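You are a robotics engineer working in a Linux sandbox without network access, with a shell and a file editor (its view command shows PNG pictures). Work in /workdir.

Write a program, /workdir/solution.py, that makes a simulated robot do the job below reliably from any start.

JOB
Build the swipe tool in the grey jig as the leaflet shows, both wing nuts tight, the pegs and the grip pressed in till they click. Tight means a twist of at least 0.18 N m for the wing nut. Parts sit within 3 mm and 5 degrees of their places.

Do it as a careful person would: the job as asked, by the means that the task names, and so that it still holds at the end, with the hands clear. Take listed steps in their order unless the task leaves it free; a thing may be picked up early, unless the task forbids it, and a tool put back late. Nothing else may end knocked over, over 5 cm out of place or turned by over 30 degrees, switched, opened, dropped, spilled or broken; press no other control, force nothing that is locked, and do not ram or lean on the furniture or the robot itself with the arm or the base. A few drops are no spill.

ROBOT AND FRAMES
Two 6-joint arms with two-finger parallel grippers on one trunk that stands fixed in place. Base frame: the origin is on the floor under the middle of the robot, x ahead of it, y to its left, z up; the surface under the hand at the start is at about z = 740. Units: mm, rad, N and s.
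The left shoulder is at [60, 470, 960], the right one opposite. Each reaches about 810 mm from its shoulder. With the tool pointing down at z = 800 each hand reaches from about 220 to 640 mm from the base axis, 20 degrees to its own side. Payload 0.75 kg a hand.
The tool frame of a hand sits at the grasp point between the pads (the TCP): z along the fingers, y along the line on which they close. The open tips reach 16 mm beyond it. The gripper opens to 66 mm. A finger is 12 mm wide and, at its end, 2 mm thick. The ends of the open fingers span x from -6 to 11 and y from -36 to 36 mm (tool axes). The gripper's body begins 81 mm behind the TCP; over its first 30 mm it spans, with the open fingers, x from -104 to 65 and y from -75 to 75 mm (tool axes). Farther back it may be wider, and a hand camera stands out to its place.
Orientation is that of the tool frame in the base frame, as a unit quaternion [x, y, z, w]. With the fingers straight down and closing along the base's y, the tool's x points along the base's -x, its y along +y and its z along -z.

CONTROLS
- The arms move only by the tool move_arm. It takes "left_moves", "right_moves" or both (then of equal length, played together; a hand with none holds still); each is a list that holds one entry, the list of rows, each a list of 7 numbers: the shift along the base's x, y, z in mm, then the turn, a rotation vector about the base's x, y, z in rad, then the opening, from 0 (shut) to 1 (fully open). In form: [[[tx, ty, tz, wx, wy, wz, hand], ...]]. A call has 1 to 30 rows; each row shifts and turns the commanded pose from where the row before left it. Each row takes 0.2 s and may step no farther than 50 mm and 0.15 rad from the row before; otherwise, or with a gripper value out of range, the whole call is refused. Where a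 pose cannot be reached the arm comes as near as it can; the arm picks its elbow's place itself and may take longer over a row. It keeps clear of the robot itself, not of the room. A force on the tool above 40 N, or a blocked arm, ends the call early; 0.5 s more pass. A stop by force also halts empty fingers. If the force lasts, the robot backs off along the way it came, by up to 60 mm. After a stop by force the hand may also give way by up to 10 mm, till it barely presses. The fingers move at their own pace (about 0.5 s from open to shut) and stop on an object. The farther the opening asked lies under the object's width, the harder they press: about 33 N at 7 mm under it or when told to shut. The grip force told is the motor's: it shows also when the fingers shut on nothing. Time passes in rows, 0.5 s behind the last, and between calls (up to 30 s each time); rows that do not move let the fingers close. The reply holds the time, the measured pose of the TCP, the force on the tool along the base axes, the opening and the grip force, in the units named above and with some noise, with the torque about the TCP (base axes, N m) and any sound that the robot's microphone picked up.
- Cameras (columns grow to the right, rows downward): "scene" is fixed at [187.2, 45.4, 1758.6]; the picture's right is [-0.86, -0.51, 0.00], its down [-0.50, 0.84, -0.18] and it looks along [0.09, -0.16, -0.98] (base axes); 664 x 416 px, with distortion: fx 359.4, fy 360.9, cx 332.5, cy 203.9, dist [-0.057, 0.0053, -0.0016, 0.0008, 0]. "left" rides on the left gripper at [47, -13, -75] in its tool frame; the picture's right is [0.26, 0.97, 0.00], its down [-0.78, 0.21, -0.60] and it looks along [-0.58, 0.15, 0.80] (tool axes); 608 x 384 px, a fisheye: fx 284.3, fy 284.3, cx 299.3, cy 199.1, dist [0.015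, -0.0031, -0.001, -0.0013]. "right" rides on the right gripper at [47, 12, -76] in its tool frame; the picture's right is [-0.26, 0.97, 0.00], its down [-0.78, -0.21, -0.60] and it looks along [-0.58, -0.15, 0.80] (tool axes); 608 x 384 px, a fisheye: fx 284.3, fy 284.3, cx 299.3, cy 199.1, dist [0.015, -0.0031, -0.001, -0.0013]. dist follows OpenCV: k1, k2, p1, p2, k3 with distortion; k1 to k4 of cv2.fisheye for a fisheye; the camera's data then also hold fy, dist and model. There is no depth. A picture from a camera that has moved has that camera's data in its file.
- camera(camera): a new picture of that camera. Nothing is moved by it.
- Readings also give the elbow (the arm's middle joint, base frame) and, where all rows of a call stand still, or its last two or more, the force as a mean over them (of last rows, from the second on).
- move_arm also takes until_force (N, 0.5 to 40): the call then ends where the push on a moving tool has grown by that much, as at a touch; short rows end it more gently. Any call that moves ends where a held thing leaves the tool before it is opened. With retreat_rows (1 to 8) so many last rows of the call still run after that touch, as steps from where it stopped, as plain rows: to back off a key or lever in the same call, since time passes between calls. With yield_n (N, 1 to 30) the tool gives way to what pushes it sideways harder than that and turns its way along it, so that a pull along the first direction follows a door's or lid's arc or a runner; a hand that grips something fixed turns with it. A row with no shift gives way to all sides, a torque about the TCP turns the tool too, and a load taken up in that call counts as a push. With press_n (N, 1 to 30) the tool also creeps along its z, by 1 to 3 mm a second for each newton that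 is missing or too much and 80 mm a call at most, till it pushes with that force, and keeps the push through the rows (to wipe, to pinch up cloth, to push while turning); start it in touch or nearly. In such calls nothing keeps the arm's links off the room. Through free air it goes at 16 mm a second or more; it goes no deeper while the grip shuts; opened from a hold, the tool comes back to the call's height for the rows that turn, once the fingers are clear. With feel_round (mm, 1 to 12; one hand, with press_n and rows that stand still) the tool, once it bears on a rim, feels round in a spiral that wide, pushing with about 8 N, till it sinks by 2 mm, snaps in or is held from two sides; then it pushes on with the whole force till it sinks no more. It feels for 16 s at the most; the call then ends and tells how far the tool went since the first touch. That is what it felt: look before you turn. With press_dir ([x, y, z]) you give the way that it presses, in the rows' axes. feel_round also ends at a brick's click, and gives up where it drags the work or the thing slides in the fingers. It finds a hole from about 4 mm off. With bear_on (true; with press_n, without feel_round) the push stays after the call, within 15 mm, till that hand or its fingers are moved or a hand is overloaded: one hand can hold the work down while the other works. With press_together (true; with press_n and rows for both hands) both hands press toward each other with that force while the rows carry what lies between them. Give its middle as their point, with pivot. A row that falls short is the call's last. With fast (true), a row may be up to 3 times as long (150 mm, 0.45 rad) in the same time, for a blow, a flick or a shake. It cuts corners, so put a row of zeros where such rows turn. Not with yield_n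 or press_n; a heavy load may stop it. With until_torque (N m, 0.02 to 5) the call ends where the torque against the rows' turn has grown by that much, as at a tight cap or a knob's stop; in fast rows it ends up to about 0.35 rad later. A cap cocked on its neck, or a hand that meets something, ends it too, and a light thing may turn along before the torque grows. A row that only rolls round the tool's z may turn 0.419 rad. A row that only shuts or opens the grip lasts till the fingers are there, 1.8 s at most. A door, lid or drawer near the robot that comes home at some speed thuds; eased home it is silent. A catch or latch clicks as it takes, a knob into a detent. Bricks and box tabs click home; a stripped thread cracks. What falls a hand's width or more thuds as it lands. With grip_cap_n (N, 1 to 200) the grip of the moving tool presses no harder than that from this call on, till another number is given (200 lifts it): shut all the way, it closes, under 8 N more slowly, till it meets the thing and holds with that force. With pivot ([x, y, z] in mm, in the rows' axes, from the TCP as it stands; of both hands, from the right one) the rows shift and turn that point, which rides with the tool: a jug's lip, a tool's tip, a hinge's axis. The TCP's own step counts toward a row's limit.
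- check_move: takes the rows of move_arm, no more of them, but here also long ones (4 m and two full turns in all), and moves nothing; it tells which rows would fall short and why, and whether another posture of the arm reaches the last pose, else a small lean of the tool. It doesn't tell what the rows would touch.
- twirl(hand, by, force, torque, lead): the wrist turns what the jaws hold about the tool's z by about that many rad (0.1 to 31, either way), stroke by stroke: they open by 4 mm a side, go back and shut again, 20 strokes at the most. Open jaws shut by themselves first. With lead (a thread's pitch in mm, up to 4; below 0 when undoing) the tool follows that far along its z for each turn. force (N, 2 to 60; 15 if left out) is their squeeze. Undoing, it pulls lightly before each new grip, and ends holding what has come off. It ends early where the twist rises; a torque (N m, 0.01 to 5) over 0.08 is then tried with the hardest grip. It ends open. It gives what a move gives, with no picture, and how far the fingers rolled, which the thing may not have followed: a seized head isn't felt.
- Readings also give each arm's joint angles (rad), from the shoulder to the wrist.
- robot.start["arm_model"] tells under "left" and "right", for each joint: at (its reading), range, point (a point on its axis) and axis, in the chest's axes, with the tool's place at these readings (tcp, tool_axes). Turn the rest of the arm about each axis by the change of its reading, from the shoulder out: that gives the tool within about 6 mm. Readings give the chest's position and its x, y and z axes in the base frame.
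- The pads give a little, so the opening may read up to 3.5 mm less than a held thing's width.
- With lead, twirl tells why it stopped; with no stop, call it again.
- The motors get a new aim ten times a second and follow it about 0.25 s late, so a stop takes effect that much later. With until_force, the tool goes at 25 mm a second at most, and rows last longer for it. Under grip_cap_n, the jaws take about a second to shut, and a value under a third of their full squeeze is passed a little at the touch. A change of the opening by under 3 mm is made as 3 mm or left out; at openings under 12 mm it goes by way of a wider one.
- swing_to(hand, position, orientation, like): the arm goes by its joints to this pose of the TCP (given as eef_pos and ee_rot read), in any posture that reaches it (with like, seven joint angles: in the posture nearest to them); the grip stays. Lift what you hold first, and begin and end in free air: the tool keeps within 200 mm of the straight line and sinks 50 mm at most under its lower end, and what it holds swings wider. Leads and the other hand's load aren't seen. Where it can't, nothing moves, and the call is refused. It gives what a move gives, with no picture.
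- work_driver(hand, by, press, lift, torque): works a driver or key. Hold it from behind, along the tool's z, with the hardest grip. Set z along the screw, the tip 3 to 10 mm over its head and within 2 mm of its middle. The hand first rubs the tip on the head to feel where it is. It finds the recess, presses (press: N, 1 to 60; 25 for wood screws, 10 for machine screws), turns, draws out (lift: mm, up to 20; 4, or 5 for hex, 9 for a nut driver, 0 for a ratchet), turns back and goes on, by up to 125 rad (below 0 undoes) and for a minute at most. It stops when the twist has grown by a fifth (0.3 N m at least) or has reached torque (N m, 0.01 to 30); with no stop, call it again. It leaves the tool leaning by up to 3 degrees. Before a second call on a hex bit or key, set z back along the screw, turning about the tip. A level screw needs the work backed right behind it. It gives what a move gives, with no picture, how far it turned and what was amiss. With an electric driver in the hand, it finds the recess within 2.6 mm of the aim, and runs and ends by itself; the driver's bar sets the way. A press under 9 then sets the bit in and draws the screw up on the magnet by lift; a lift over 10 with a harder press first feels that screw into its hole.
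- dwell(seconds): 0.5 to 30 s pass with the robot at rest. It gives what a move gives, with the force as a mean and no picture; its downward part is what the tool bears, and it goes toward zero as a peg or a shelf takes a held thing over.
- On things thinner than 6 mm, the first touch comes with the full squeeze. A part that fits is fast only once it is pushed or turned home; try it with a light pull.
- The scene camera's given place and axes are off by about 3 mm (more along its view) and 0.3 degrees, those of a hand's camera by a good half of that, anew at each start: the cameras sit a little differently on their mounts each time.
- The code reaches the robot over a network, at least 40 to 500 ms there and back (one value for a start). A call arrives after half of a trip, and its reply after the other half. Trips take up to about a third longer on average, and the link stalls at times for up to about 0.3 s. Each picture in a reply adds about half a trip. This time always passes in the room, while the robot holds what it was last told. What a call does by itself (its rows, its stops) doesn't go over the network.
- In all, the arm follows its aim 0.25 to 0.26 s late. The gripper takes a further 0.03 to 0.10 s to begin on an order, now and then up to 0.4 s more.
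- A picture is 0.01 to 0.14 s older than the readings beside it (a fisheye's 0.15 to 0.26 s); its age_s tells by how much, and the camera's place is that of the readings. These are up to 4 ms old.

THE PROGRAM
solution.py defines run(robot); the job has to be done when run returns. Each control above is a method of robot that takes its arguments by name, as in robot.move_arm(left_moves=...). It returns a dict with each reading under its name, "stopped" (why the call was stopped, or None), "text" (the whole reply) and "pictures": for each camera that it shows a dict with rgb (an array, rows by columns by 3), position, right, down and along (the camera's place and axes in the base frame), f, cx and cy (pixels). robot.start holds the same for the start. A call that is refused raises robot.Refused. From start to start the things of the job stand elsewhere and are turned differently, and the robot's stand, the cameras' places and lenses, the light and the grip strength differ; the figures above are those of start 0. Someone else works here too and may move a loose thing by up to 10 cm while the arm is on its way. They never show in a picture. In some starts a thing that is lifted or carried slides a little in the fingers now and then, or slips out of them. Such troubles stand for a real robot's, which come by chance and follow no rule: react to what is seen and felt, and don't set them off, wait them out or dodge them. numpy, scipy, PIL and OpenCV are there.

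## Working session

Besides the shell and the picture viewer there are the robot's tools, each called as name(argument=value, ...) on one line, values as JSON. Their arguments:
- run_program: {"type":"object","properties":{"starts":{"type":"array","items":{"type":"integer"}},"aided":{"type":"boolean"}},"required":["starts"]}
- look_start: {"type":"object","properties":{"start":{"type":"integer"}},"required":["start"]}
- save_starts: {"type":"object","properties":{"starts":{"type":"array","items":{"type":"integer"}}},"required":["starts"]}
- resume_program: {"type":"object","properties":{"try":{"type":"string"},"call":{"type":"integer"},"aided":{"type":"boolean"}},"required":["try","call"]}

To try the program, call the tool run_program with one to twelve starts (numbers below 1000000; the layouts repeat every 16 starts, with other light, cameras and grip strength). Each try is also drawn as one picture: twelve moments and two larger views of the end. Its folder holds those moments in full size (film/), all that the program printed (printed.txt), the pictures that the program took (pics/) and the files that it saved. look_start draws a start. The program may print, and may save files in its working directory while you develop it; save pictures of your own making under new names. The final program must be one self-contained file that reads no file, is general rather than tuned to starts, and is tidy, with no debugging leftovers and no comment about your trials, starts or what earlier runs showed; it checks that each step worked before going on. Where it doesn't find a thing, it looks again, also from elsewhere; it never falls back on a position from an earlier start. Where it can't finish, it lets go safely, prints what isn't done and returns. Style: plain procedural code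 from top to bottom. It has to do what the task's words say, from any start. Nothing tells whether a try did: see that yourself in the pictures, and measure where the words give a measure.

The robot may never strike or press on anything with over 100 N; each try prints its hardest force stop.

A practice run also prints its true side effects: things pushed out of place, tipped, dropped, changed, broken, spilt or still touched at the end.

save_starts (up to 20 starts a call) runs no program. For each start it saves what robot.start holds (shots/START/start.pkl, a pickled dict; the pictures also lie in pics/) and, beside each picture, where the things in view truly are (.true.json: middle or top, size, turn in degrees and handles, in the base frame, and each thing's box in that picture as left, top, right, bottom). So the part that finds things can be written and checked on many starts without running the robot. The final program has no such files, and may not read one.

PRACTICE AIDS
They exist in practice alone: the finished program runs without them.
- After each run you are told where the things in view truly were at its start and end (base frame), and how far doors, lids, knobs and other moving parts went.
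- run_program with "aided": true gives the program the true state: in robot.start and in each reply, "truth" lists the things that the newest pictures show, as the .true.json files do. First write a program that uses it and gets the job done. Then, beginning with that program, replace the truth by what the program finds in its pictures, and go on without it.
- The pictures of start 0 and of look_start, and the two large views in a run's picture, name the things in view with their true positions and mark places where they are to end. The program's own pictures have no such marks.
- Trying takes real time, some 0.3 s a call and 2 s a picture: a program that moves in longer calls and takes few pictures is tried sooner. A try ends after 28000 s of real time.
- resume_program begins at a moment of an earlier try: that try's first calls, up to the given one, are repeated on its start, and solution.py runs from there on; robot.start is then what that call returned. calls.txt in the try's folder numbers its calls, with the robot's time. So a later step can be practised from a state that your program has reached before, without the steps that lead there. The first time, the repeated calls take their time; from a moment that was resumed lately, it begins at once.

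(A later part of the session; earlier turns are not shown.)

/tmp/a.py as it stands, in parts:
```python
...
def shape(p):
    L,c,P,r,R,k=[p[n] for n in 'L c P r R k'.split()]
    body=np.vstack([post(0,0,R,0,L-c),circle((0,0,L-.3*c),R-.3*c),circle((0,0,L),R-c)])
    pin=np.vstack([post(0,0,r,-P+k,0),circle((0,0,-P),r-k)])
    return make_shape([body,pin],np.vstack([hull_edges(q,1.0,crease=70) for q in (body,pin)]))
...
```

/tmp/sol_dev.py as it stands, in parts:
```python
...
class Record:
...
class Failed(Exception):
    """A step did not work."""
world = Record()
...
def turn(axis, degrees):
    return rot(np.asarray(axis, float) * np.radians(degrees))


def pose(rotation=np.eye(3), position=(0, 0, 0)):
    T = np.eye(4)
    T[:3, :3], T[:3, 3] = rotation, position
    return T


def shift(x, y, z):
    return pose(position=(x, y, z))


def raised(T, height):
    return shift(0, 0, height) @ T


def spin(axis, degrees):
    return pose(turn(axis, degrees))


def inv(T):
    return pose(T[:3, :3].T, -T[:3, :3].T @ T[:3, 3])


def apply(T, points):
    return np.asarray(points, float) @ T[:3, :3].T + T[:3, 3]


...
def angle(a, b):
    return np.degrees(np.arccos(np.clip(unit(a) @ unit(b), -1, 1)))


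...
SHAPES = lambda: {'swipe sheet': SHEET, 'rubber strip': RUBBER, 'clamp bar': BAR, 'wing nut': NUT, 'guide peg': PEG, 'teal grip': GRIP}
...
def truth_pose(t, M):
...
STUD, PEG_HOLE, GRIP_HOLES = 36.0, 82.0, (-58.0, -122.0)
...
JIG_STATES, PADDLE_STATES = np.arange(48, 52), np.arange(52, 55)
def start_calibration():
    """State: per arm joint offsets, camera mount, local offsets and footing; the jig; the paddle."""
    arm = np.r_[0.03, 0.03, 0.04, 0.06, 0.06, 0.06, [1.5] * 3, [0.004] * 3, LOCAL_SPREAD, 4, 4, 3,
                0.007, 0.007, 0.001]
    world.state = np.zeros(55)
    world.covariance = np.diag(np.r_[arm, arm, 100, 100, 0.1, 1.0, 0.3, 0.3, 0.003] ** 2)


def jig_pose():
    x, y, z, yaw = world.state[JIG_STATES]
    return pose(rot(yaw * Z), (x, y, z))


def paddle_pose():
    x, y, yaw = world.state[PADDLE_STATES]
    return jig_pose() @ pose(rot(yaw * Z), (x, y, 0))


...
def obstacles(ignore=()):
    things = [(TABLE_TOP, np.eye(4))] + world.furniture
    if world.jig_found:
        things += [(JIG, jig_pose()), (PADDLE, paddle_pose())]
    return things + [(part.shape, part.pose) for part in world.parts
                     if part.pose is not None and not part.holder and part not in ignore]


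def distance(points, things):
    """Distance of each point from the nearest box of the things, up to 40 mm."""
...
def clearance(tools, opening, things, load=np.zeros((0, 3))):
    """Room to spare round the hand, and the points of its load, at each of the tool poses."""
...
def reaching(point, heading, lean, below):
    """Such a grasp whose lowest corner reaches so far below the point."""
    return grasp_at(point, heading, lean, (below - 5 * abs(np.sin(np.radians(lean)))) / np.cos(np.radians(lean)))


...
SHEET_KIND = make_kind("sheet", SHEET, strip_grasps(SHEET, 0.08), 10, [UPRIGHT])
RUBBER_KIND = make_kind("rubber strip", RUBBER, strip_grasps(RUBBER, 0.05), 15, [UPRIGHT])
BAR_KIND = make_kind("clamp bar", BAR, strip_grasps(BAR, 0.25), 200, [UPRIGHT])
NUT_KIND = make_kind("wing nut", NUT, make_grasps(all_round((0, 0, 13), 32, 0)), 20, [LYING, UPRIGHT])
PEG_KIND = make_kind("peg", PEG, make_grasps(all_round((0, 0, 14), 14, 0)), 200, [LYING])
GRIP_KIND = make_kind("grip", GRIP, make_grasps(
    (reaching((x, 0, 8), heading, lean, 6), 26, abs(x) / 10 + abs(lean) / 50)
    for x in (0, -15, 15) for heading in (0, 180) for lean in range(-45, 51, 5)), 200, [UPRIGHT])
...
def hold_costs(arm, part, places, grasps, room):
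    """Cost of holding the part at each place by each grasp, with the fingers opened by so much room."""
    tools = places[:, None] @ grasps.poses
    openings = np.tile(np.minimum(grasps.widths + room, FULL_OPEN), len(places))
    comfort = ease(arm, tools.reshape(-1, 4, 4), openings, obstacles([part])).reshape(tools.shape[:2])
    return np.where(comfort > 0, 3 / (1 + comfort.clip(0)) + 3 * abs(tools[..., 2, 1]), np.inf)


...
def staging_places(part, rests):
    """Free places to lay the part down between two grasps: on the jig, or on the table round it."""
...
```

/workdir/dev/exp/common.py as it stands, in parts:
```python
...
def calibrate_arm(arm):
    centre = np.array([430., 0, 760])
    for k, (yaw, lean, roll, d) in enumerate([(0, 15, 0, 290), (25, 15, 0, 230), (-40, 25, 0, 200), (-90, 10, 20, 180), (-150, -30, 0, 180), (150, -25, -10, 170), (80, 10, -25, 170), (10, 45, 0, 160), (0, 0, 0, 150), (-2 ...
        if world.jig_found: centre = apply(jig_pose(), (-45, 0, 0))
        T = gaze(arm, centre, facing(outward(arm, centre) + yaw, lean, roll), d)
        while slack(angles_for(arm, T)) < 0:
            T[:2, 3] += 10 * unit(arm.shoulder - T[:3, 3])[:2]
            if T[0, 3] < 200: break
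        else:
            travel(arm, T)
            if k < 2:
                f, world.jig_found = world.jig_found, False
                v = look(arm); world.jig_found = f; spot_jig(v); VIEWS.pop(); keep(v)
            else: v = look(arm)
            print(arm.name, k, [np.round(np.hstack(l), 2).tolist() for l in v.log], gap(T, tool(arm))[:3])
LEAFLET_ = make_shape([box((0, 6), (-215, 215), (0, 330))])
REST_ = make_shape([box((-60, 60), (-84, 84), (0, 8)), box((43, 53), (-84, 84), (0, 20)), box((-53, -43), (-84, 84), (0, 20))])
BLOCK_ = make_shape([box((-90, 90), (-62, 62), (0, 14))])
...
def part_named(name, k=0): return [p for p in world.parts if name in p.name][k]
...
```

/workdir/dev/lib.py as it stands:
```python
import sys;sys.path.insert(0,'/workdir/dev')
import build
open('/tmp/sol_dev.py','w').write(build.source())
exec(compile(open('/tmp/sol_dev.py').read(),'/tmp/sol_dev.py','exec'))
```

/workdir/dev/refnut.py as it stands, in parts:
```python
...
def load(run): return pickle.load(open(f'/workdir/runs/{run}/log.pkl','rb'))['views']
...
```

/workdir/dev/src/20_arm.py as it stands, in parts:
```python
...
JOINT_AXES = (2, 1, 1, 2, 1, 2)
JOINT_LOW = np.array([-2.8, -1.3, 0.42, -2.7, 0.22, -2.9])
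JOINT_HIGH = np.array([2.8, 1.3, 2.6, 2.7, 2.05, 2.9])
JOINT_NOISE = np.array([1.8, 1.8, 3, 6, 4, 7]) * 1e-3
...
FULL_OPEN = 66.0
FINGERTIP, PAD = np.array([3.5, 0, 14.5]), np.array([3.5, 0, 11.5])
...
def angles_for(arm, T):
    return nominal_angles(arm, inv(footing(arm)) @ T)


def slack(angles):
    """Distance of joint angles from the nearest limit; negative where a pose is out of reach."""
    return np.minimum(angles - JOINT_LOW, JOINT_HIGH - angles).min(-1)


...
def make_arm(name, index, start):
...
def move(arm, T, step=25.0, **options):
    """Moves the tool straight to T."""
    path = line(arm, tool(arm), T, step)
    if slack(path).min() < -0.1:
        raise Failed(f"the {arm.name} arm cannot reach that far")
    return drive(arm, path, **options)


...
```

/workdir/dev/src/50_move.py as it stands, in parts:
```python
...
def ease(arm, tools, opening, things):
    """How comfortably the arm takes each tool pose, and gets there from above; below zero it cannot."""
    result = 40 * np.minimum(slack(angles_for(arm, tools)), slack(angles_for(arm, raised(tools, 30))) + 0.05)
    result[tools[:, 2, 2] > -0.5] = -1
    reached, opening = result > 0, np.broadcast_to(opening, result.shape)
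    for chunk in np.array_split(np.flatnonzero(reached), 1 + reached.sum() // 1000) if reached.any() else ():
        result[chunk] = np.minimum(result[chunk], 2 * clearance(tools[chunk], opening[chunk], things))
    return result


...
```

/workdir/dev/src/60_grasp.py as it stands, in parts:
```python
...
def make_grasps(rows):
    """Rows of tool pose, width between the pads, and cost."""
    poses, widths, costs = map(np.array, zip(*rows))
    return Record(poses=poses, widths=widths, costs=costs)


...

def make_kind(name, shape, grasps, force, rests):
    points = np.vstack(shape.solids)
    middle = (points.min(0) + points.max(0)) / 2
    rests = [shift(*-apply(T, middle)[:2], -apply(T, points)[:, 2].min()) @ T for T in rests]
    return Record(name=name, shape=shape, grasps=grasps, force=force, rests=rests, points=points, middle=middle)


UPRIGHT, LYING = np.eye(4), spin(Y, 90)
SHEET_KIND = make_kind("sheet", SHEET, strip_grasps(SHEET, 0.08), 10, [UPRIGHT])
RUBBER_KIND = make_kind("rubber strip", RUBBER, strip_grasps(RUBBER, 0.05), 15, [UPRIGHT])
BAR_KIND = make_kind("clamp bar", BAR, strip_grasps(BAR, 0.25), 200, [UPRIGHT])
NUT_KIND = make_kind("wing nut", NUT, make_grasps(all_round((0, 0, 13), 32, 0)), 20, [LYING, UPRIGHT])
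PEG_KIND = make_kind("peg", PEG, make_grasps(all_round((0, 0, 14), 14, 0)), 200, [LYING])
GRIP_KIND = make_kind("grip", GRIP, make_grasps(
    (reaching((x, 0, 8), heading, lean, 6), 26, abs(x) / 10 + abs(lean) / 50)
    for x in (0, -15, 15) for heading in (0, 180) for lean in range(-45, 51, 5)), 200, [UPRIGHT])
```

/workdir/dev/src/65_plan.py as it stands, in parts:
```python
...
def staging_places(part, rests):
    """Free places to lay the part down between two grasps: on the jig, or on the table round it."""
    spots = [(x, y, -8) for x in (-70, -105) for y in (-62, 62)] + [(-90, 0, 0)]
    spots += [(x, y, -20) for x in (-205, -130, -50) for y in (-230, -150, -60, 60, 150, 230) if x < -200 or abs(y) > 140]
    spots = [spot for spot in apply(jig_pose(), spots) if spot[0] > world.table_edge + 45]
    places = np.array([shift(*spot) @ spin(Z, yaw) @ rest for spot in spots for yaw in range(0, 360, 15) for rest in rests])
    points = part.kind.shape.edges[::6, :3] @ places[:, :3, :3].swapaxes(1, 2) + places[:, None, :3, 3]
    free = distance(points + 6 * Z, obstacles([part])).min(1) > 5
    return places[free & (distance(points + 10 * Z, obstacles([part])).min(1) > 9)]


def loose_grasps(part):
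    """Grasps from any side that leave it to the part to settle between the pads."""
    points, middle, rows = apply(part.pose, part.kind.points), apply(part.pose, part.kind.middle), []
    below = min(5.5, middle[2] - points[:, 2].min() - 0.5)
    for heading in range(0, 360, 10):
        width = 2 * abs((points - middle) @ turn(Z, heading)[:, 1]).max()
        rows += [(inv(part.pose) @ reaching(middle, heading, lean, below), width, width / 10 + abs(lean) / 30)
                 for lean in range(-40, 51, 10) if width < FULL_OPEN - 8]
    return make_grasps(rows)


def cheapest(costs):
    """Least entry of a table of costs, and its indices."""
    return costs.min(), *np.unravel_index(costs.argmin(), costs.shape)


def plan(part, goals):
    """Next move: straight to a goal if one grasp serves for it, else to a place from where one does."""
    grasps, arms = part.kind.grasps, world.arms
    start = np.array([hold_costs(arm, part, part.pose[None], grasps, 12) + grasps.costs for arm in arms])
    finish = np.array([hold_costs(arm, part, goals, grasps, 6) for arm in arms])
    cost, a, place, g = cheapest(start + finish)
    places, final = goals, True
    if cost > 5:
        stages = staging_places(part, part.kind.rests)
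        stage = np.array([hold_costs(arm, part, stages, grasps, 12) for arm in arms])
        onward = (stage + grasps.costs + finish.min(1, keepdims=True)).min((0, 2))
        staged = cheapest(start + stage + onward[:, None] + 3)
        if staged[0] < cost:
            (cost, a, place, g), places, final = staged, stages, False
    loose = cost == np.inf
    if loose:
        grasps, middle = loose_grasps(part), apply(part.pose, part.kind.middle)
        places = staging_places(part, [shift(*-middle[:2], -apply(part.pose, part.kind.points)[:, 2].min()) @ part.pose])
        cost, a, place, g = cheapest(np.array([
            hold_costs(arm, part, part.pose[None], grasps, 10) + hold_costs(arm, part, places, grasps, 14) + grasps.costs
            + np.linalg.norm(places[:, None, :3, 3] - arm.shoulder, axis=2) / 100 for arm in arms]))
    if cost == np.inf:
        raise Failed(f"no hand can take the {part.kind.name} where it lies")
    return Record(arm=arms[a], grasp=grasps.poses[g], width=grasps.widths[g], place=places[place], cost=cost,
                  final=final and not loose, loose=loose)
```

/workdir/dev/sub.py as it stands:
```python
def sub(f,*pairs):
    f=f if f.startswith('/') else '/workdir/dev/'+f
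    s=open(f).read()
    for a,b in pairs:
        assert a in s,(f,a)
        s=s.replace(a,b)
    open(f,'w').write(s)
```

View /tmp/m.png

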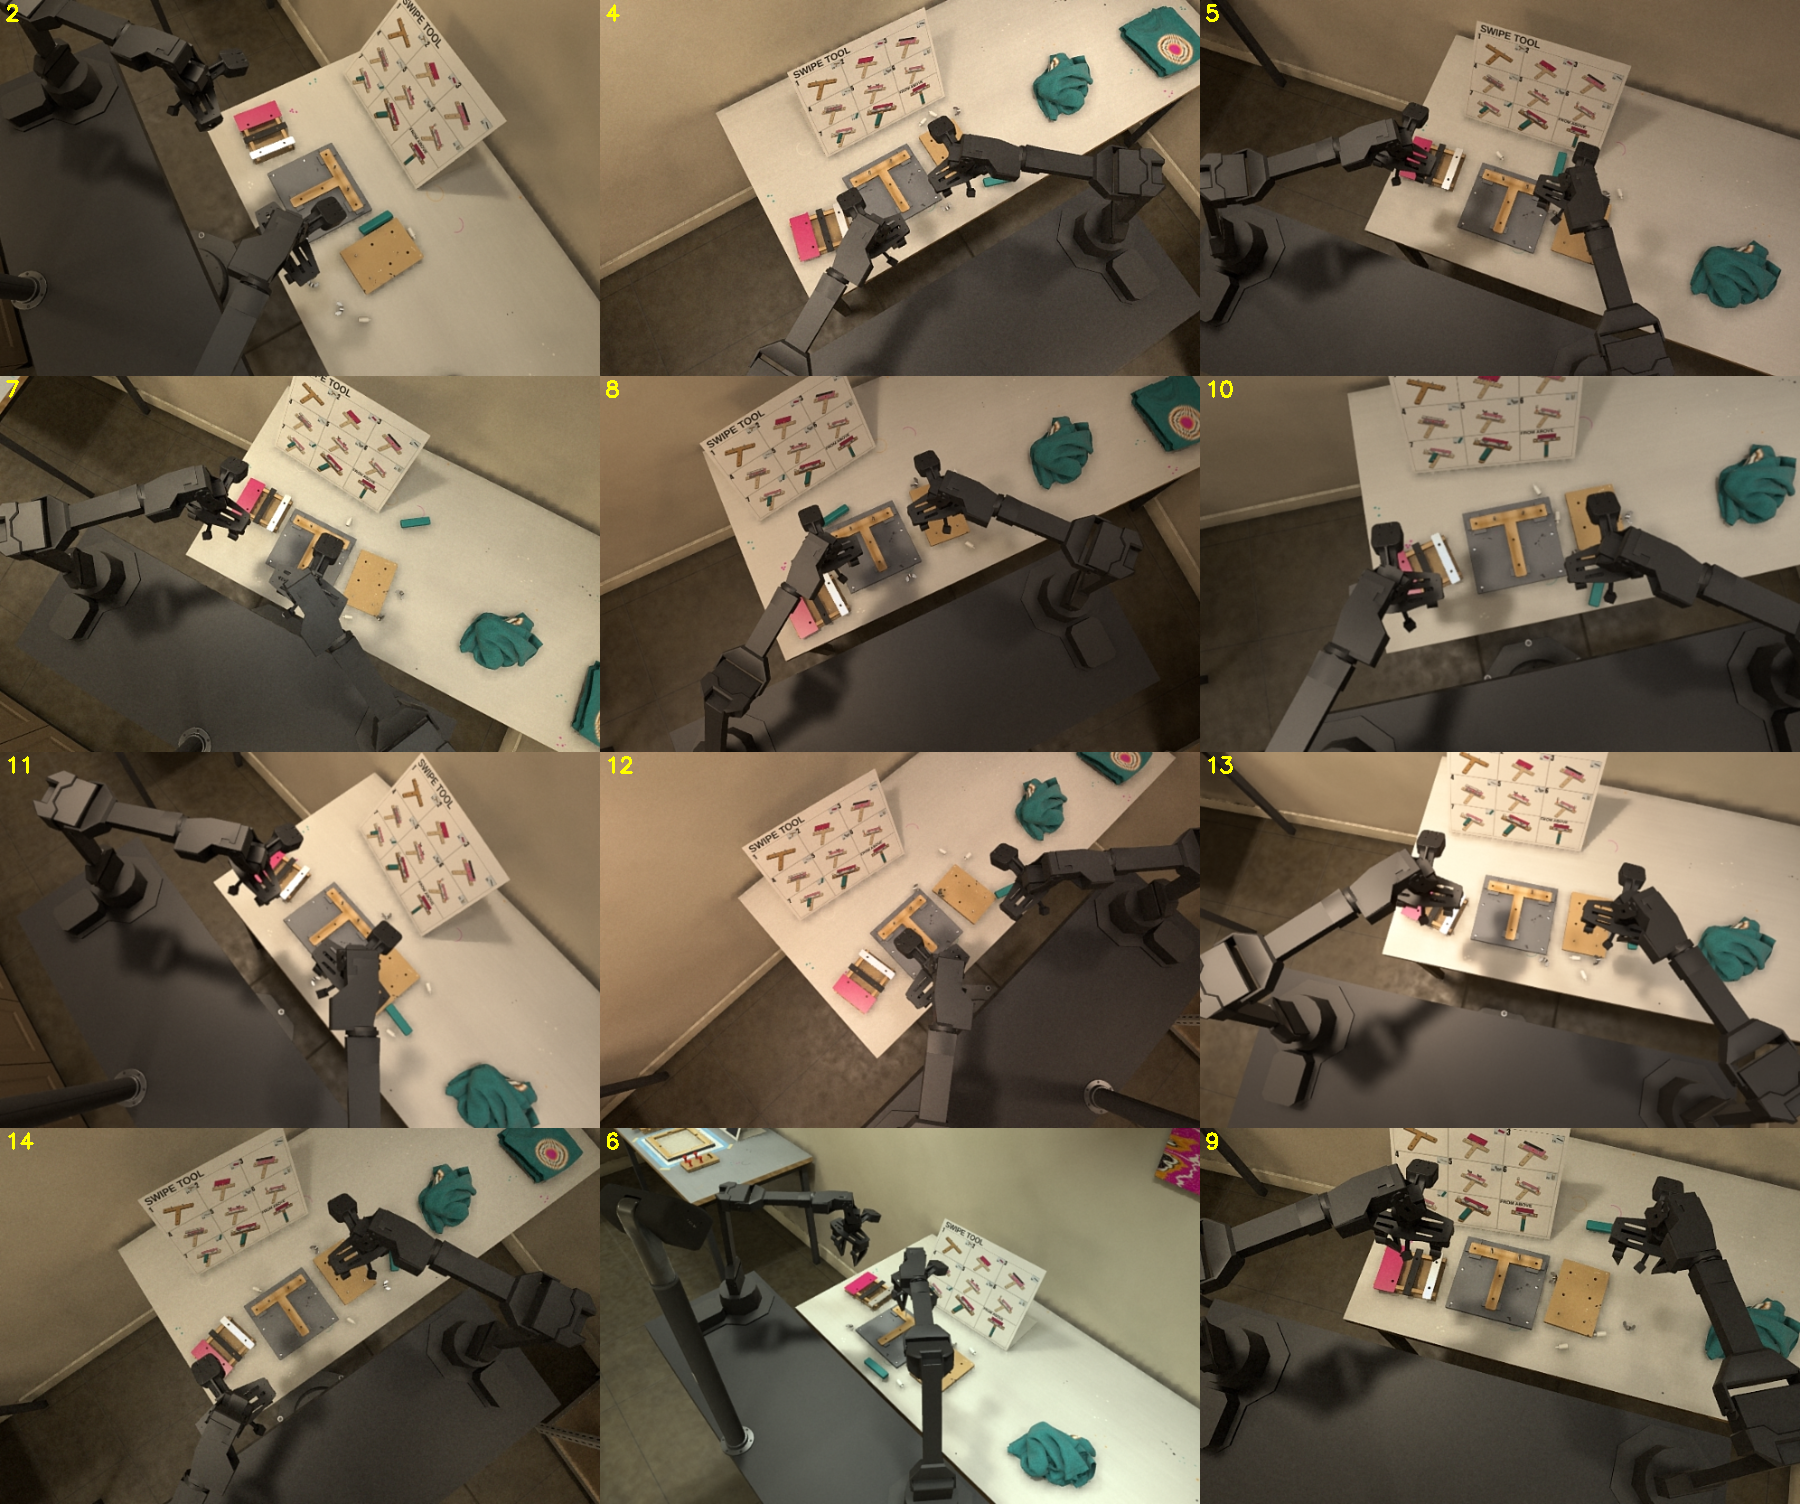

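```bash
cd /workdir/dev; python3 - <<'E'
from sub import sub
sub('src/65_plan.py',
('''    spots += [(x, y, -20) for x in (-205, -130, -50) for y in (-230, -150, -60, 60, 150, 230) if x < -200 or abs(y) > 140]
    spots = [spot for spot in apply(jig_pose(), spots) if spot[0] > world.table_edge + 45]
    places = np.array([shift(*spot) @ spin(Z, yaw) @ rest for spot in spots for yaw in range(0, 360, 15) for rest in rests])
    points = part.kind.shape.edges[::6, :3] @ places[:, :3, :3].swapaxes(1, 2) + places[:, None, :3, 3]
    free = distance(points + 6 * Z, obstacles([part])).min(1) > 5
    return places[free & (distance(points + 10 * Z, obstacles([part])).min(1) > 9)]
''','''    spots = [(x, y, -8) for x in (-70, -100) for y in (-62, 62)] + [(x, y, -20) for x in (-120, -40) for y in (-170, 170)]
    if np.ptp(part.kind.points[:, 1]) > 100:
        spots.append((-90, 0, 0))
    places = jig_pose() @ np.array([shift(*spot) @ spin(Z, yaw) @ rest
                                    for spot in spots for yaw in range(0, 360, 15) for rest in rests])
    points = part.kind.shape.edges[::4, :3] @ places[:, :3, :3].swapaxes(1, 2) + places[:, None, :3, 3]
    return places[distance(points + 6 * Z, obstacles([part])).min(1) > 5]
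'''),
('''    spots = [(x, y, -8) for x in (-70, -105) for y in (-62, 62)] + [(-90, 0, 0)]
''',''))
E
cat > simplan.py <<'E'
exec(open('/workdir/dev/lib.py').read())
exec(open('/workdir/dev/exp/common.py').read())
KINDS={'swipe sheet': SHEET_KIND, 'rubber strip': RUBBER_KIND, 'clamp bar': BAR_KIND, 'wing nut': NUT_KIND, 'guide peg': PEG_KIND, 'teal grip': GRIP_KIND}
def setup(n):
    s=pickle.load(open(f'/workdir/shots/{n}/start.pkl','rb')); start_calibration()
    world.arms=[make_arm(a,i,s) for i,a in enumerate(('left','right'))]; world.jig_found=True; world.parts=[]; world.furniture=[]
    seen={}
    for c in ('scene','left','right'):
        for t in json.load(open(f'/workdir/shots/{n}/pics/000_{c}.true.json'))['things']: seen[(t['name'],tuple(t['centre']))]=t
    things=list(seen.values()); c=[t for t in things if t['name']=='swipe paddle'][0]['centre']
    world.state[JIG_STATES]=c[0]+67.5,c[1],760,0
    if not any(t['name']=='leaflet' for t in things): things.append(dict(name='leaflet',centre=[c[0]+310,c[1]+80,873],yaw=-90))
    for t in things:
        flat=pose(turn(Z,t.get('yaw',0)+90),(*t['centre'][:2],740))
        if t['name'] in KINDS:
            T=truth_pose(t,np.eye(4))
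            if t['name']=='teal grip' and t['tilt']: T=T@shift(0,0,4)@spin(X,t['tilt'])@shift(0,0,-4)
            world.parts.append(Record(name=t['name'],kind=KINDS[t['name']],shape=SHAPES()[t['name']],pose=T,holder=None))
        if t['name']=='leaflet': world.furniture.append((LEAFLET_,flat@shift(-96,0,0)@spin(Y,36)))
        if t['name']=='strip rest': world.furniture.append((REST_,flat))
        if t['name']=='parts block': world.furniture.append((BLOCK_,flat))
def jobs():
    P=paddle_pose(); spins=lambda T,step: np.array([T@spin(Z,a) for a in range(0,360,step)])
    yield part_named('sheet'),spins(P@shift(0,0,8),360),P
    yield part_named('rubber'),spins(P@shift(0,0,10),180),P@shift(0,0,2)
    yield part_named('bar'),spins(P@shift(0,0,13),180),P@shift(0,0,5)
    for k,s in enumerate((-1,1)): yield part_named('nut',k),spins(P@shift(0,s*STUD,19),10),P@shift(0,s*STUD,11)
    for k,s in enumerate((-1,1)): yield part_named('peg',k),spins(P@shift(0,s*PEG_HOLE,2),10),P@shift(0,s*PEG_HOLE,0)
    yield part_named('grip'),spins(P@shift(-90,0,2),180),P@shift(-90,0,0)
if __name__=='__main__':
  for n in eval(sys.argv[1]):
    setup(n); print('layout',n)
    for part,goals,seat in jobs():
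        out=[]; t0=time.time()
        for k in range(4):
            try: m=plan(part,goals)
            except Failed as e: out.append('FAIL'); break
            lean=lambda T: round(angle((T@m.grasp)[:3,2],-Z))
            out.append(f"{m.arm.name[0]}{'~' if m.loose else ''} c{m.cost:.1f} {lean(part.pose)}>{lean(m.place)}"+(f" off{apply(m.grasp,PAD)[1]:.0f}" if 'nut' not in part.name and 'peg' not in part.name else '')+('' if m.final else f" @{apply(inv(jig_pose()),apply(m.place,part.kind.middle)).round().astype(int).tolist()}"))
            part.pose=m.place
            if m.final: break
        part.pose=seat; print('  ',part.kind.name[:8].ljust(8),' | '.join(out),f'({time.time()-t0:.0f}s)')
E
(python3 simplan.py "range(0,8)" > /tmp/p1.txt 2>&1 &) ; python3 simplan.py "range(8,16)" > /tmp/p2.txt 2>&1; sleep 20; cat /tmp/p1.txt /tmp/p2.txt
```

```text
layout 0
   sheet    l c2.3 50>50 off0 (0s)
   rubber s l c1.5 45>45 off-0 (0s)
   clamp ba l c1.4 45>45 off-2 (1s)
   wing nut r c0.8 30>60 (1s)
   wing nut r c2.4 30>60 (1s)
   peg      r c4.0 1>20 @[-70, -62, -1] | r c0.5 40>50 (5s)
   peg      r c4.0 0>20 @[-70, 62, -1] | l c0.5 30>60 (5s)
   grip     r c0.5 0>0 off0 (0s)
layout 1
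   sheet    l c1.0 35>35 off-0 (0s)
   rubber s l c0.7 15>15 off0 (1s)
   clamp ba l c0.7 15>15 off1 (1s)
   wing nut r~ c10.7 30>30 @[-100, -62, -1] | l~ c7.9 0>0 @[-100, 62, -1] | l~ c7.7 0>0 @[-100, 62, -1] | l~ c7.7 0>0 @[-100, 62, -1] (84s)
   wing nut l c0.8 30>60 (1s)
   peg      r c4.4 15>15 @[-100, -62, -1] | r c0.6 30>60 (3s)
   peg      r c4.3 20>20 @[-100, -62, -1] | l c0.5 35>55 (5s)
   grip     r c4.6 15>15 off0 @[-100, -62, 2] | l c0.7 5>5 off-0 (7s)
layout 2
Traceback (most recent call last):
  File "/workdir/dev/simplan.py", line 36, in <module>
    try: m=plan(part,goals)
           ~~~~^^^^^^^^^^^^
  File "/tmp/sol_dev.py", line 1018, in plan
    grasps, middle = loose_grasps(part), apply(part.pose, part.kind.middle)
                     ~~~~~~~~~~~~^^^^^^
  File "/tmp/sol_dev.py", line 994, in loose_grasps
    return make_grasps(rows)
  File "/tmp/sol_dev.py", line 915, in make_grasps
    poses, widths, costs = map(np.array, zip(*rows))
    ^^^^^^^^^^^^^^^^^^^^
ValueError: not enough values to unpack (expected 3, got 0)
layout 8
   sheet    l c4.9 35>35 off0 @[-90, 0, 1] | r c0.9 20>20 off0 (7s)
   rubber s l c6.4 35>35 off-0 @[-90, 0, 2] | r c1.8 30>30 off-1 (10s)
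   clamp ba r c1.6 35>35 off-2 (1s)
   wing nut r c0.8 30>60 (1s)
   wing nut r~ c8.7 20>20 @[-100, -62, -1] | r~ c7.6 0>0 @[-100, -62, -1] | r~ c7.6 0>0 @[-100, -62, -1] | r~ c7.6 0>0 @[-100, -62, -1] (93s)
   peg      r c4.1 5>5 @[-70, -62, -1] | r c0.5 35>55 (4s)
   peg      r c1.9 30>60 (0s)
   grip     FAIL (5s)
layout 9
   sheet    l c3.1 45>45 off12 (0s)
   rubber s l c1.6 45>45 off-0 (0s)
   clamp ba l c1.5 45>45 off-2 (0s)
   wing nut r~ c10.5 10>10 @[-100, -62, -2] | r~ c8.4 0>0 @[-100, -62, -2] | r~ c8.4 0>0 @[-100, -62, -2] | r~ c8.4 0>0 @[-100, -62, -2] (33s)
   wing nut r c0.9 30>60 (0s)
   peg      r c0.9 30>60 (0s)
   peg      r c1.6 35>55 (0s)
   grip     r~ c13.2 30>30 off-0 @[-100, -62, 2] | r c0.7 0>0 off0 (5s)
layout 10
   sheet    l c12.7 45>45 off31 (2s)
   rubber s l c2.6 45>45 off12 (0s)
   clamp ba l c3.1 45>45 off-2 (0s)
   wing nut r c1.0 30>60 (0s)
   wing nut r~ c10.3 10>10 @[-100, -62, 0] | l c0.6 29>50 (6s)
   peg      r c1.0 30>60 (0s)
   peg      FAIL (5s)
   grip     r c1.7 35>35 off-0 (0s)
layout 11
   sheet    l c12.8 45>45 off31 (1s)
   rubber s l c2.7 45>45 off12 (0s)
   clamp ba l c3.3 45>45 off-2 (0s)
   wing nut FAIL (6s)
   wing nut r c1.7 40>50 (0s)
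   peg      r c4.7 5>5 @[-100, -62, -1] | r c0.6 30>60 (1s)
   peg      r c4.6 15>15 @[-100, -62, -1] | l c0.7 45>45 (1s)
   grip     r c2.0 35>35 off-0 (0s)
layout 12
   sheet    l c12.6 45>45 off31 (1s)
   rubber s l c2.6 45>45 off12 (0s)
   clamp ba l c3.1 45>45 off-2 (0s)
   wing nut FAIL (6s)
   wing nut r~ c10.2 10>10 @[-100, -62, -2] | r~ c9.4 10>10 @[-100, -62, -2] | r~ c9.4 10>10 @[-100, -62, -2] | r~ c9.4 10>10 @[-100, -62, -2] (24s)
   peg      r c0.9 30>60 (0s)
   peg      r c4.6 20>20 @[-100, -62, -1] | l c0.7 45>45 (1s)
   grip     r c2.0 35>35 off-0 (0s)
layout 13
   sheet    l c16.7 15>15 off-0 @[-90, 0, 1] | l c12.7 45>45 off31 (3s)
   rubber s l c2.7 45>45 off12 (0s)
   clamp ba l c3.2 45>45 off-2 (0s)
   wing nut r c1.0 30>60 (0s)
   wing nut r~ c10.2 10>10 @[-100, -62, -1] | l c1.1 33>60 (7s)
   peg      r~ c10.7 10>10 @[-100, -62, -1] | l c4.4 40>40 @[-100, -62, -1] | r c0.6 30>60 (7s)
   peg      r c4.6 10>10 @[-100, -62, -1] | l c0.6 40>50 (1s)
   grip     r c2.5 40>40 off0 (0s)
layout 14
   sheet    l c5.4 40>40 off0 @[-90, 0, 1] | r c0.7 10>10 off0 (3s)
   rubber s l c7.8 40>40 off26 @[-90, 0, 2] | r c1.9 0>0 off-26 (4s)
   clamp ba r c1.6 45>45 off-2 (0s)
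   wing nut r~ c7.7 0>0 @[-100, -62, -1] | r c0.7 30>60 (12s)
   wing nut r c1.1 30>60 (0s)
   peg      r c0.8 30>60 (0s)
   peg      FAIL (11s)
   grip     r c0.4 0>0 off0 (0s)
layout 15
   sheet    l c3.1 45>45 off12 (0s)
   rubber s l c1.6 45>45 off-0 (0s)
   clamp ba l c1.5 45>45 off-2 (0s)
   wing nut r c0.7 45>45 (0s)
   wing nut r~ c9.4 30>30 @[-100, -62, -1] | r~ c8.0 0>0 @[-100, -62, -1] | r~ c8.0 0>0 @[-100, -62, -1] | r~ c8.0 0>0 @[-100, -62, -1] (37s)
   peg      r c1.0 45>45 (0s)
   peg      r c4.2 5>5 @[-100, -62, -1] | l c0.6 35>55 (1s)
   grip     r c1.1 9>5 off0 (0s)
```

```bash
cd /workdir/dev; cat > /tmp/a.py <<'E'
import sys; sys.argv=['x','[]']; exec(open('/workdir/dev/simplan.py').read())
setup(10); arm=world.arms[0]
s=pickle.load(open(f'/workdir/shots/10/start.pkl','rb')); print(np.array(s['arm_model']['left']['range']), arm.upper,arm.fore,arm.hand,arm.shoulder)
part=part_named('sheet'); goal=paddle_pose()@shift(0,0,8)
for h,l in [(-90,l) for l in (35,40,45,50,55)]+[(90,-l) for l in (35,40,45)]:
    g=reaching((16,0,1),h,l,5.5)
    print(h,l,angles_for(arm,goal@g),clearance((goal@g)[None],62,obstacles([part])),angles_for(arm,part.pose@g),clearance((part.pose@g)[None],66,obstacles([part])))
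setup(14); arm=world.arms[1]; part=part_named('nut',0); print(part.pose)
g=NUT_KIND.grasps; T=part.pose@g.poses; ok=T[:,2,2]<-.5
print(np.c_[slack(angles_for(arm,T[ok])),clearance(T[ok],44,obstacles([part]))].T)
st=staging_places(part,NUT_KIND.rests); print(len(st)); c=hold_costs(arm,part,st,g,12); print(np.isfinite(c).sum())
E
python3 /tmp/a.py
```

```text
[[-3.05  3.05]
 [-1.82  1.22]
 [ 0.    0.  ]
 [ 0.03  3.11]
 [-3.05  3.05]
 [-1.83  2.2 ]
 [-3.05  3.05]] 305.8881494925883 299.96083077628657 199.82414768991254 [ 60.  470.2 960. ]
-90 35 [-0.58  1.45  0.3  -0.57  1.1   1.18] [4.42] [-0.61  0.67  1.97  1.45  0.44 -2.17] [6.64]
-90 40 [-0.56  1.4   0.44 -0.7   1.01  1.31] [4.43] [-0.64  0.69  2.01  1.66  0.52 -2.41] [5.8]
-90 45 [-0.54  1.38  0.53 -0.84  0.96  1.44] [4.43] [-0.68  0.72  2.03  1.81  0.61 -2.59] [4.34]
-90 50 [-0.52  1.37  0.59 -0.98  0.93  1.57] [4.44] [-0.71  0.75  2.06  1.91  0.71 -2.73] [3.06]
-90 55 [-0.5   1.37  0.64 -1.12  0.93  1.7 ] [4.15] [-0.74  0.8   2.07  1.98  0.82 -2.83] [1.38]
90 -35 [-0.57  1.42  0.36 -0.58  1.07 -1.93] [4.42] [-0.62  0.68  1.99  1.48  0.45  0.93] [5.94]
90 -40 [-0.55  1.39  0.48 -0.71  1.   -1.81] [4.43] [-0.66  0.7   2.02  1.68  0.52  0.69] [4.4]
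90 -45 [-0.53  1.37  0.56 -0.85  0.95 -1.68] [4.43] [-0.69  0.73  2.04  1.83  0.62  0.52] [3.05]
[[  -0.      0.98   -0.17  557.56]
 [  -0.      0.17    0.98 -314.86]
 [   1.      0.      0.    747.  ]
 [   0.      0.      0.      1.  ]]
[[  0.04   0.08   0.12   0.15   0.18   0.21   0.23   0.24   0.25   0.26   0.26   0.25   0.24   0.22   0.2    0.18   0.15   0.11   0.07   0.03  -0.02  -0.08  -0.14  -0.17  -0.1   -0.04   0.01   0.05
    0.1    0.13   0.17   0.19   0.22   0.24   0.25   0.26   0.26   0.25   0.25   0.23   0.21   0.19   0.16   0.13   0.09   0.05]
 [-22.83  -9.4   -5.01  -4.81  -3.31  -3.02  -3.07  -2.79  -2.56  -2.63  -2.69  -2.88  -3.53  -4.2   -4.24  -4.27  -4.29  -4.5   -5.53  -6.58  -7.26  -6.81  -7.38 -22.83  -9.4   -6.96  -7.09  -5.99
   -4.9   -4.37  -4.36  -4.33  -4.29  -3.58  -2.88  -2.78  -2.71  -2.65  -2.58  -3.19  -3.14  -3.1   -3.91  -5.18  -5.16  -6.36]]
240
6373
```

```bash
cd /workdir/dev; python3 - <<'E'
from sub import sub
sub('src/20_arm.py',
('JOINT_HIGH = np.array([2.8, 1.3, 2.6, 2.7, 2.05, 2.9])','JOINT_HIGH = np.array([2.8, 1.4, 2.6, 2.85, 2.1, 2.9])'),
('JOINT_LOW = np.array([-2.8, -1.3, 0.42, -2.7, 0.22, -2.9])','JOINT_LOW = np.array([-2.8, -1.3, 0.34, -2.85, 0.22, -2.9])'),
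('''def slack(angles):
    """Distance of joint angles from the nearest limit; negative where a pose is out of reach."""
    return np.minimum(angles - JOINT_LOW, JOINT_HIGH - angles).min(-1)
''','''def slack(arm, angles):
    """Distance of true joint angles from the nearest limit; negative where a pose is out of reach."""
    angles = angles - world.state[arm.states[:6]]
    return (np.minimum(angles - JOINT_LOW, JOINT_HIGH - angles) * (1, 2, 1, 1, 1, 1)).min(-1)


def reach(arm, tools):
    return slack(arm, angles_for(arm, tools))
'''),
('slack(path).min()','slack(arm, path).min()'))
sub('src/50_move.py',('np.minimum(slack(angles_for(arm, tools)), slack(angles_for(arm, raised(tools, 30))) + 0.05)','np.minimum(reach(arm, tools), reach(arm, raised(tools, 30)) + 0.05)'))
s=open('exp/common.py').read().replace('slack(angles_for(arm, T))','reach(arm, T)'); open('exp/common.py','w').write(s)
E
cat > /tmp/a.py <<'E'
import sys; sys.argv=['x','[]']; exec(open('/workdir/dev/simplan.py').read())
setup(15); arm=world.arms[1]
for part,goals,seat in jobs():
    if 'nut' in part.name:
        g=NUT_KIND.grasps; print(part.pose)
        print(np.isfinite(hold_costs(arm,part,goals,g,6)).sum(0))
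        m=plan(part,goals); part.pose=m.place; print(part.pose, m.loose)
        print(np.isfinite(hold_costs(arm,part,part.pose[None],g,12)).sum(0))
        T=part.pose@g.poses; ok=T[:,2,2]<-.5
        print(np.c_[reach(arm,T[ok]),clearance(T[ok],44,obstacles([part]))].T)
    part.pose=seat
E
python3 /tmp/a.py
```

```text
[[  -0.      0.81   -0.59  510.29]
 [  -0.      0.59    0.81 -319.28]
 [   1.      0.      0.    761.  ]
 [   0.      0.      0.      1.  ]]
[ 0  0  0  0  0  0  0  0  0  0  0  0  0  0  0  0  0  0  0  0  0  0  0  0  1 15 14 13 14 16 16 15 15 15 15 14  6 16 17 17 17 17 17 17 14 13 14 15 13  0  0  0  0  0  0  0  0  0  0  0  0  0  0  0  0  0
  0  0  0  0  0  0  0  0  0  0  0  0  0  0  0  0  0  0  0  0  0  0  0  0  0  0  0  0  0  0  1 15 14 13 14 16 16 15 15 15 15 14  6 16 17 17 17 17 17 17 14 13 14 15 13  0  0  0  0  0  0  0  0  0  0  0
  0  0  0  0  0  0  0  0  0  0  0  0]
[[ -0.98  -0.17   0.   495.5 ]
 [  0.17  -0.98   0.   -61.  ]
 [  0.     0.     1.   779.  ]
 [  0.     0.     0.     1.  ]] False
[0 0 0 0 0 0 0 0 0 0 0 0 0 0 0 0 0 0 0 0 0 0 0 0 0 1 1 1 1 1 1 1 1 1 1 1 0 0 0 0 0 0 0 0 0 0 0 0 0 0 0 0 0 0 0 0 0 0 0 0 0 0 0 0 0 0 0 0 0 0 0 0 0 0 0 0 0 0 0 0 0 0 0 0 0 0 0 0 0 0 0 0 0 0 0 0 0 0 0
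 0 0 0 0 0 0 0 0 0 0 1 1 1 1 1 1 1 1 1 1 1 1 0 0 0 0 0 0 0 0 0 0 0 0 0 0 0 0 0 0 0 0 0 0 0]
[[  0.51   0.57   0.61   0.64   0.65   0.65   0.6    0.54   0.47   0.39   0.29   0.17   0.    -0.34  -0.34  -0.34  -0.34  -0.34  -0.34  -0.34  -0.35  -0.39  -0.43  -0.46  -0.51  -0.52  -0.48  -0.44
   -0.4   -0.37  -0.34  -0.34  -0.34  -0.34  -0.34  -0.34  -0.34  -0.09   0.11   0.25   0.36   0.44   0.52   0.58   0.64   0.65   0.64   0.62   0.58   0.53]
 [ -7.39   2.23  15.18  15.28  15.42  15.6   15.82  16.08  16.38  16.72  17.08  17.48  17.91  17.48  17.08  16.72  16.38  16.08  15.82  15.6   15.42  15.28  15.18   7.88 -11.75 -13.85  -7.2   -7.28
   -3.81   8.22  15.6   15.82  16.08  16.38  16.72  17.08  17.48  17.91  17.48  17.08  16.72  16.38  16.08  15.82  15.6   15.42  15.28  15.18  15.13  15.12]]
[[   0.      0.53   -0.85  597.63]
 [  -0.      0.85    0.53 -102.77]
 [   1.      0.      0.    747.  ]
 [   0.      0.      0.      1.  ]]
[ 0  0  0  0  0  0  0  0  0  0  0  0  0  0  0  0  0  0  0  0  0  0  0  0  2 10  9 10 11 11 10  9  7  3  0  0  0  0  0  0  8 10 11 12 12 10  9 10 11  0  0  0  0  0  0  0  0  0  0  0  0  0  0  0  0  0
  0  0  0  0  0  0  0  0  0  0  0  0  0  0  0  0  0  0  0  0  0  0  0  0  0  0  0  0  0  0  2 10  9 10 11 11 10  9  7  3  0  0  0  0  0  0  8 10 11 12 12 10  9 10 11  0  0  0  0  0  0  0  0  0  0  0
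  0  0  0  0  0  0  0  0  0  0  0  0]
[[ -0.     0.68   0.73 388.92]
 [  0.    -0.73   0.68 -93.14]
 [  1.     0.     0.   758.79]
 [  0.     0.     0.     1.  ]] True
[0 0 0 0 0 0 0 0 0 1 0 0 0 1 0 0 0 0 0 0 0 0 0 0 0 0 0 0 0 0 0 0 0 0 0 0 0 0 0 0 0 0 0 0 0 0 0 0 0 0 0 0 0 0 0 0 0 0 0 0 0 0 0 0 0 0 0 0 0 0 0 0 0 0 0 0 0 0 0 0 0 0 0 0 0 0 0 0 0 0 0 0 0 0 0 0 0 0 0
 0 0 0 0 0 0 0 0 0 0 0 0 0 0 0 0 0 0 0 0 0 0 0 1 1 1 1 1 1 1 1 1 1 0 0 0 1 0 0 0 0 0 0 0 0]
[[ -0.07  -0.03   0.04  -0.05  -0.14  -0.05   0.03  -0.05  -0.09  -0.11  -0.13  -0.14  -0.15  -0.15  -0.16  -0.16  -0.15  -0.39  -0.42  -0.46  -0.49  -0.53  -0.57  -0.58  -0.54  -0.5   -0.47  -0.44
   -0.41  -0.3    0.12   0.34   0.5    0.64   0.76   0.67   0.53   0.39   0.25   0.11  -0.03  -0.14  -0.07   0.    -0.09  -0.14]
 [-11.04   2.39   3.97   4.11   4.29   4.51   4.77   5.07   5.41   5.78   6.17   6.6    6.17   5.78   5.41   5.07   4.77   4.51   4.29   4.11   0.44  -6.21  -5.38 -11.04  -6.71  -6.11  -1.38   4.29
    4.51   4.77   5.07   5.41   5.78   6.17   6.6    6.17   5.78   5.41   5.07   4.77   4.51   4.29   4.11   3.97   3.87   3.82]]
```

```bash
cd /workdir/dev; python3 - <<'E'
from sub import sub
sub('src/60_grasp.py',
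('def make_kind(name, shape, grasps, force, rests):\n','def make_kind(name, shape, grasps, force, rests, twins):\n    """Rests: how it lies on a flat top. Twins: the turns that leave it looking the same."""\n'),
('''    return Record(name=name, shape=shape, grasps=grasps, force=force, rests=rests, points=points, middle=middle)
''','''    twins = np.array([shift(*middle) @ T @ shift(*-middle) for T in twins])
    return Record(name=name, shape=shape, grasps=grasps, force=force, rests=rests, twins=twins,
                  points=points, middle=middle)


def plain(kind, T):
    """The twin of a pose that is most like the kind's resting poses."""
    twins = T @ kind.twins
    return twins[np.argmax(2 * twins[:, 2, 2] - twins[:, 2, 0])]


def spins(step, axis=Z):
    return np.array([spin(axis, degrees) for degrees in range(0, 360, step)])
'''),
('10, [UPRIGHT])','10, [UPRIGHT], spins(180, X))'),('15, [UPRIGHT])','15, [UPRIGHT], spins(180, X))'),
('0.25), 200, [UPRIGHT])','0.25), 200, [UPRIGHT], spins(180, X))'),('[LYING, UPRIGHT])','[LYING, UPRIGHT], spins(180))'),
('[LYING])','[LYING], spins(2))'),('5)), 200, [UPRIGHT])','5)), 200, [UPRIGHT], spins(180))'))
s=open('src/65_plan.py').read()
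s=s[:s.index('def plan(')]+'''def plan(part, goals):
    """Next move: straight to a goal if one grasp serves for it, else to a place from where one does."""
    def costs(places, grasps, room):
        return np.array([hold_costs(arm, part, places, grasps, room) for arm in world.arms])

    def onward(stage):
        return (stage + grasps.costs + finish.min(1, keepdims=True)).min((0, 2))[:, None]

    grasps, places, final, loose = part.kind.grasps, goals, True, False
    start, finish = costs(part.pose[None], grasps, 10) + grasps.costs, costs(goals, grasps, 6)
    cost, a, place, g = cheapest(start + finish)
    if cost > 5 and start.min() < np.inf:
        stages = staging_places(part, part.kind.rests)
        stage = costs(stages, grasps, 10)
        staged = cheapest(start + stage + onward(stage) + 3)
        if staged[0] < cost:
            (cost, a, place, g), places, final = staged, stages, False
    if cost == np.inf:
        points = apply(part.pose, part.kind.points)
        places = staging_places(part, [shift(*-points.mean(0)[:2], -points[:, 2].min()) @ part.pose])
        later = onward(costs(places, grasps, 10)).clip(0, 6)
        grasps, final, loose = loose_grasps(part), False, True
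        start = costs(part.pose[None], grasps, 6) + grasps.costs
        grasps = make_grasps((grasps.poses[k], grasps.widths[k], 0) for k in start.min((0, 1)).argsort()[:40])
        start = start[..., start.min((0, 1)).argsort()[:40]]
        cost, a, place, g = cheapest(start + costs(places, grasps, 12) + later)
    if cost == np.inf:
        raise Failed(f"no hand can take the {part.kind.name} where it lies")
    return Record(arm=world.arms[a], grasp=grasps.poses[g], width=grasps.widths[g], place=places[place], cost=cost,
                  final=final, loose=loose)
'''
s=s.replace('''        rows += [(inv(part.pose) @ reaching(middle, heading, lean, below), width, width / 10 + abs(lean) / 30)
                 for lean in range(-40, 51, 10) if width < FULL_OPEN - 8]''','''        cost = width / 10 if width < FULL_OPEN - 6 else np.inf
        rows += [(inv(part.pose) @ reaching(middle, heading, lean, below), width, cost + abs(lean) / 30)
                 for lean in range(-40, 51, 10)]''')
open('src/65_plan.py','w').write(s)
sub('simplan.py',("pose=T,holder","pose=plain(KINDS[t['name']],T),holder"),("part.pose=m.place\n","part.pose=plain(part.kind,m.place)\n"),
("print('  ',part.kind.name[:8].ljust(8),' | '.join(out),f'({time.time()-t0:.0f}s)')","len(out)==1 and 'FAIL' not in out and m.cost<3 or print('  ',part.kind.name[:8].ljust(8),p0,' | '.join(out),f'({time.time()-t0:.0f}s)')"),("out=[];","out=[]; p0=apply(part.pose,part.kind.middle)[:2].round().astype(int);"))
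E
(python3 simplan.py "range(0,8)" > /tmp/p1.txt 2>&1 &) ; python3 simplan.py "range(8,16)" > /tmp/p2.txt 2>&1; sleep 40; cat /tmp/p1.txt /tmp/p2.txt
```

```text
layout 0
   peg      [ 307 -197] r c3.9 1>20 @[-70, -62, -1] | r c0.4 35>55 (6s)
   peg      [ 429 -197] r c3.9 0>20 @[-70, -62, -1] | l c0.4 35>55 (6s)
layout 1
   wing nut [ 588 -126] r c4.2 15>15 @[-70, -62, -1] | l c0.4 30>60 (7s)
   peg      [ 470 -172] r c4.1 5>5 @[-100, -62, -1] | r c0.5 35>55 (4s)
   peg      [ 444 -266] r c4.0 5>5 @[-100, -62, -1] | l c0.4 30>60 (4s)
layout 2
   sheet    [479 206] FAIL (8s)
   rubber s [475 146] l c8.2 35>35 off26 @[-90, 0, 2] | r c2.7 45>45 off-26 (5s)
   clamp ba [471  93] l c11.5 35>35 off2 @[-100, 62, -5] | r c4.8 50>50 off4 (5s)
   peg      [ 688 -291] FAIL (3s)
   grip     [ 618 -223] FAIL (3s)
layout 3
   peg      [ 597 -205] r c4.1 10>10 @[-70, -62, -1] | r c0.4 35>55 (4s)
layout 4
   sheet    [473 213] l c5.1 25>25 off0 @[-90, 0, 1] | r c0.8 30>30 off0 (6s)
   rubber s [461 154] l c7.3 25>25 off25 @[-90, 0, 2] | r c2.0 10>10 off-26 (8s)
   clamp ba [451 102] l c6.0 35>35 off-2 @[-90, 0, 3] | r c1.5 30>30 off-1 (7s)
   wing nut [ 596 -378] r c4.0 0>0 @[-70, -62, -1] | r c0.4 30>60 (4s)
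   peg      [ 617 -266] r c4.5 5>5 @[-70, -62, -1] | r c0.4 35>55 (3s)
layout 5
   sheet    [473 172] l c4.6 40>40 off0 @[-90, 0, 1] | r c0.5 0>0 off0 (7s)
   rubber s [476 112] l c7.1 30>30 off25 @[-90, 0, 2] | r c1.9 0>0 off-26 (11s)
   clamp ba [478  59] r c6.4 50>50 off10 (7s)
   wing nut [ 554 -380] r~ c3.4 0>0 @[-73, -61, -1] | r c0.4 30>60 (5s)
   wing nut [ 452 -255] r~ c3.5 0>0 @[-72, -61, -1] | r c0.4 30>60 (3s)
   peg      [567 -54] r c4.3 25>25 @[-70, -62, -1] | r c0.4 35>55 (2s)
   peg      [ 572 -416] r c4.0 0>0 @[-70, 62, -1] | l c0.5 30>60 (2s)
layout 6
   wing nut [535 -83] r c4.1 10>10 @[-100, -62, -1] | l c0.4 30>60 (3s)
   peg      [ 564 -151] r c4.1 5>5 @[-100, -62, -1] | l c0.4 30>60 (2s)
layout 7
   wing nut [ 342 -308] r~ c3.9 0>0 @[-68, -61, 3] | r c0.3 3>60 (2s)
   peg      [572 -89] r c4.2 20>20 @[-70, -62, -1] | l c0.4 35>55 (2s)
   grip     [ 668 -279] r~ c6.8 30>30 off0 @[-70, -62, 2] | r c0.4 0>0 off0 (4s)
layout 8
   sheet    [331 191] l c4.2 50>50 off26 (0s)
   wing nut [ 552 -272] r~ c3.9 10>10 @[-71, -59, -1] | r c0.4 30>60 (8s)
   peg      [ 526 -394] r c4.0 0>0 @[-70, -62, -1] | r c0.4 35>55 (5s)
   grip     [554 -11] FAIL (7s)
layout 9
   wing nut [ 475 -157] r c4.8 2>30 @[-70, -62, -1] | r c0.4 30>60 (8s)
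   grip     [ 647 -258] r~ c6.3 30>30 off-0 @[-70, -62, 2] | r c0.4 0>0 off0 (11s)
layout 10
   wing nut [ 424 -119] r~ c4.4 10>10 @[-100, -59, 0] | l c0.3 19>60 (4s)
   peg      [605 -61] FAIL (3s)
layout 11
   wing nut [633 -50] r c4.7 45>45 @[-70, -62, -1] | l c0.5 30>60 (5s)
   peg      [ 577 -292] r c4.0 0>0 @[-100, -62, -1] | r c0.4 35>55 (2s)
   peg      [ 405 -315] r c4.0 0>0 @[-100, -62, -1] | l c0.4 35>55 (3s)
layout 12
   wing nut [590 -80] r~ c6.3 30>30 @[-71, -65, 1] | r c0.3 18>60 (4s)
   wing nut [ 517 -124] r c4.8 2>30 @[-70, -62, -1] | l c0.4 30>60 (5s)
   peg      [ 625 -240] r c4.1 10>10 @[-100, -62, -1] | l c0.4 35>55 (3s)
layout 13
   wing nut [ 391 -229] r~ c4.4 0>0 @[-101, -59, -1] | l c0.5 33>60 (4s)
   peg      [ 384 -168] r~ c4.7 0>0 @[-100, -62, -1] | r c0.4 35>55 (3s)
   peg      [ 339 -202] r c4.0 0>0 @[-100, -62, -1] | l c0.4 35>55 (2s)
layout 14
   sheet    [444 156] l c4.6 40>40 off0 @[-90, 0, 1] | r c0.5 0>0 off0 (6s)
   wing nut [ 556 -306] r~ c3.3 0>0 @[-70, -59, -1] | r c0.4 30>60 (8s)
   peg      [550 -79] FAIL (7s)
layout 15
   wing nut [590 -98] r~ c4.1 20>20 @[-71, -59, -1] | l c0.4 30>60 (4s)
   peg      [ 559 -214] r c4.0 0>0 @[-70, -62, -1] | l c0.4 35>55 (3s)
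```

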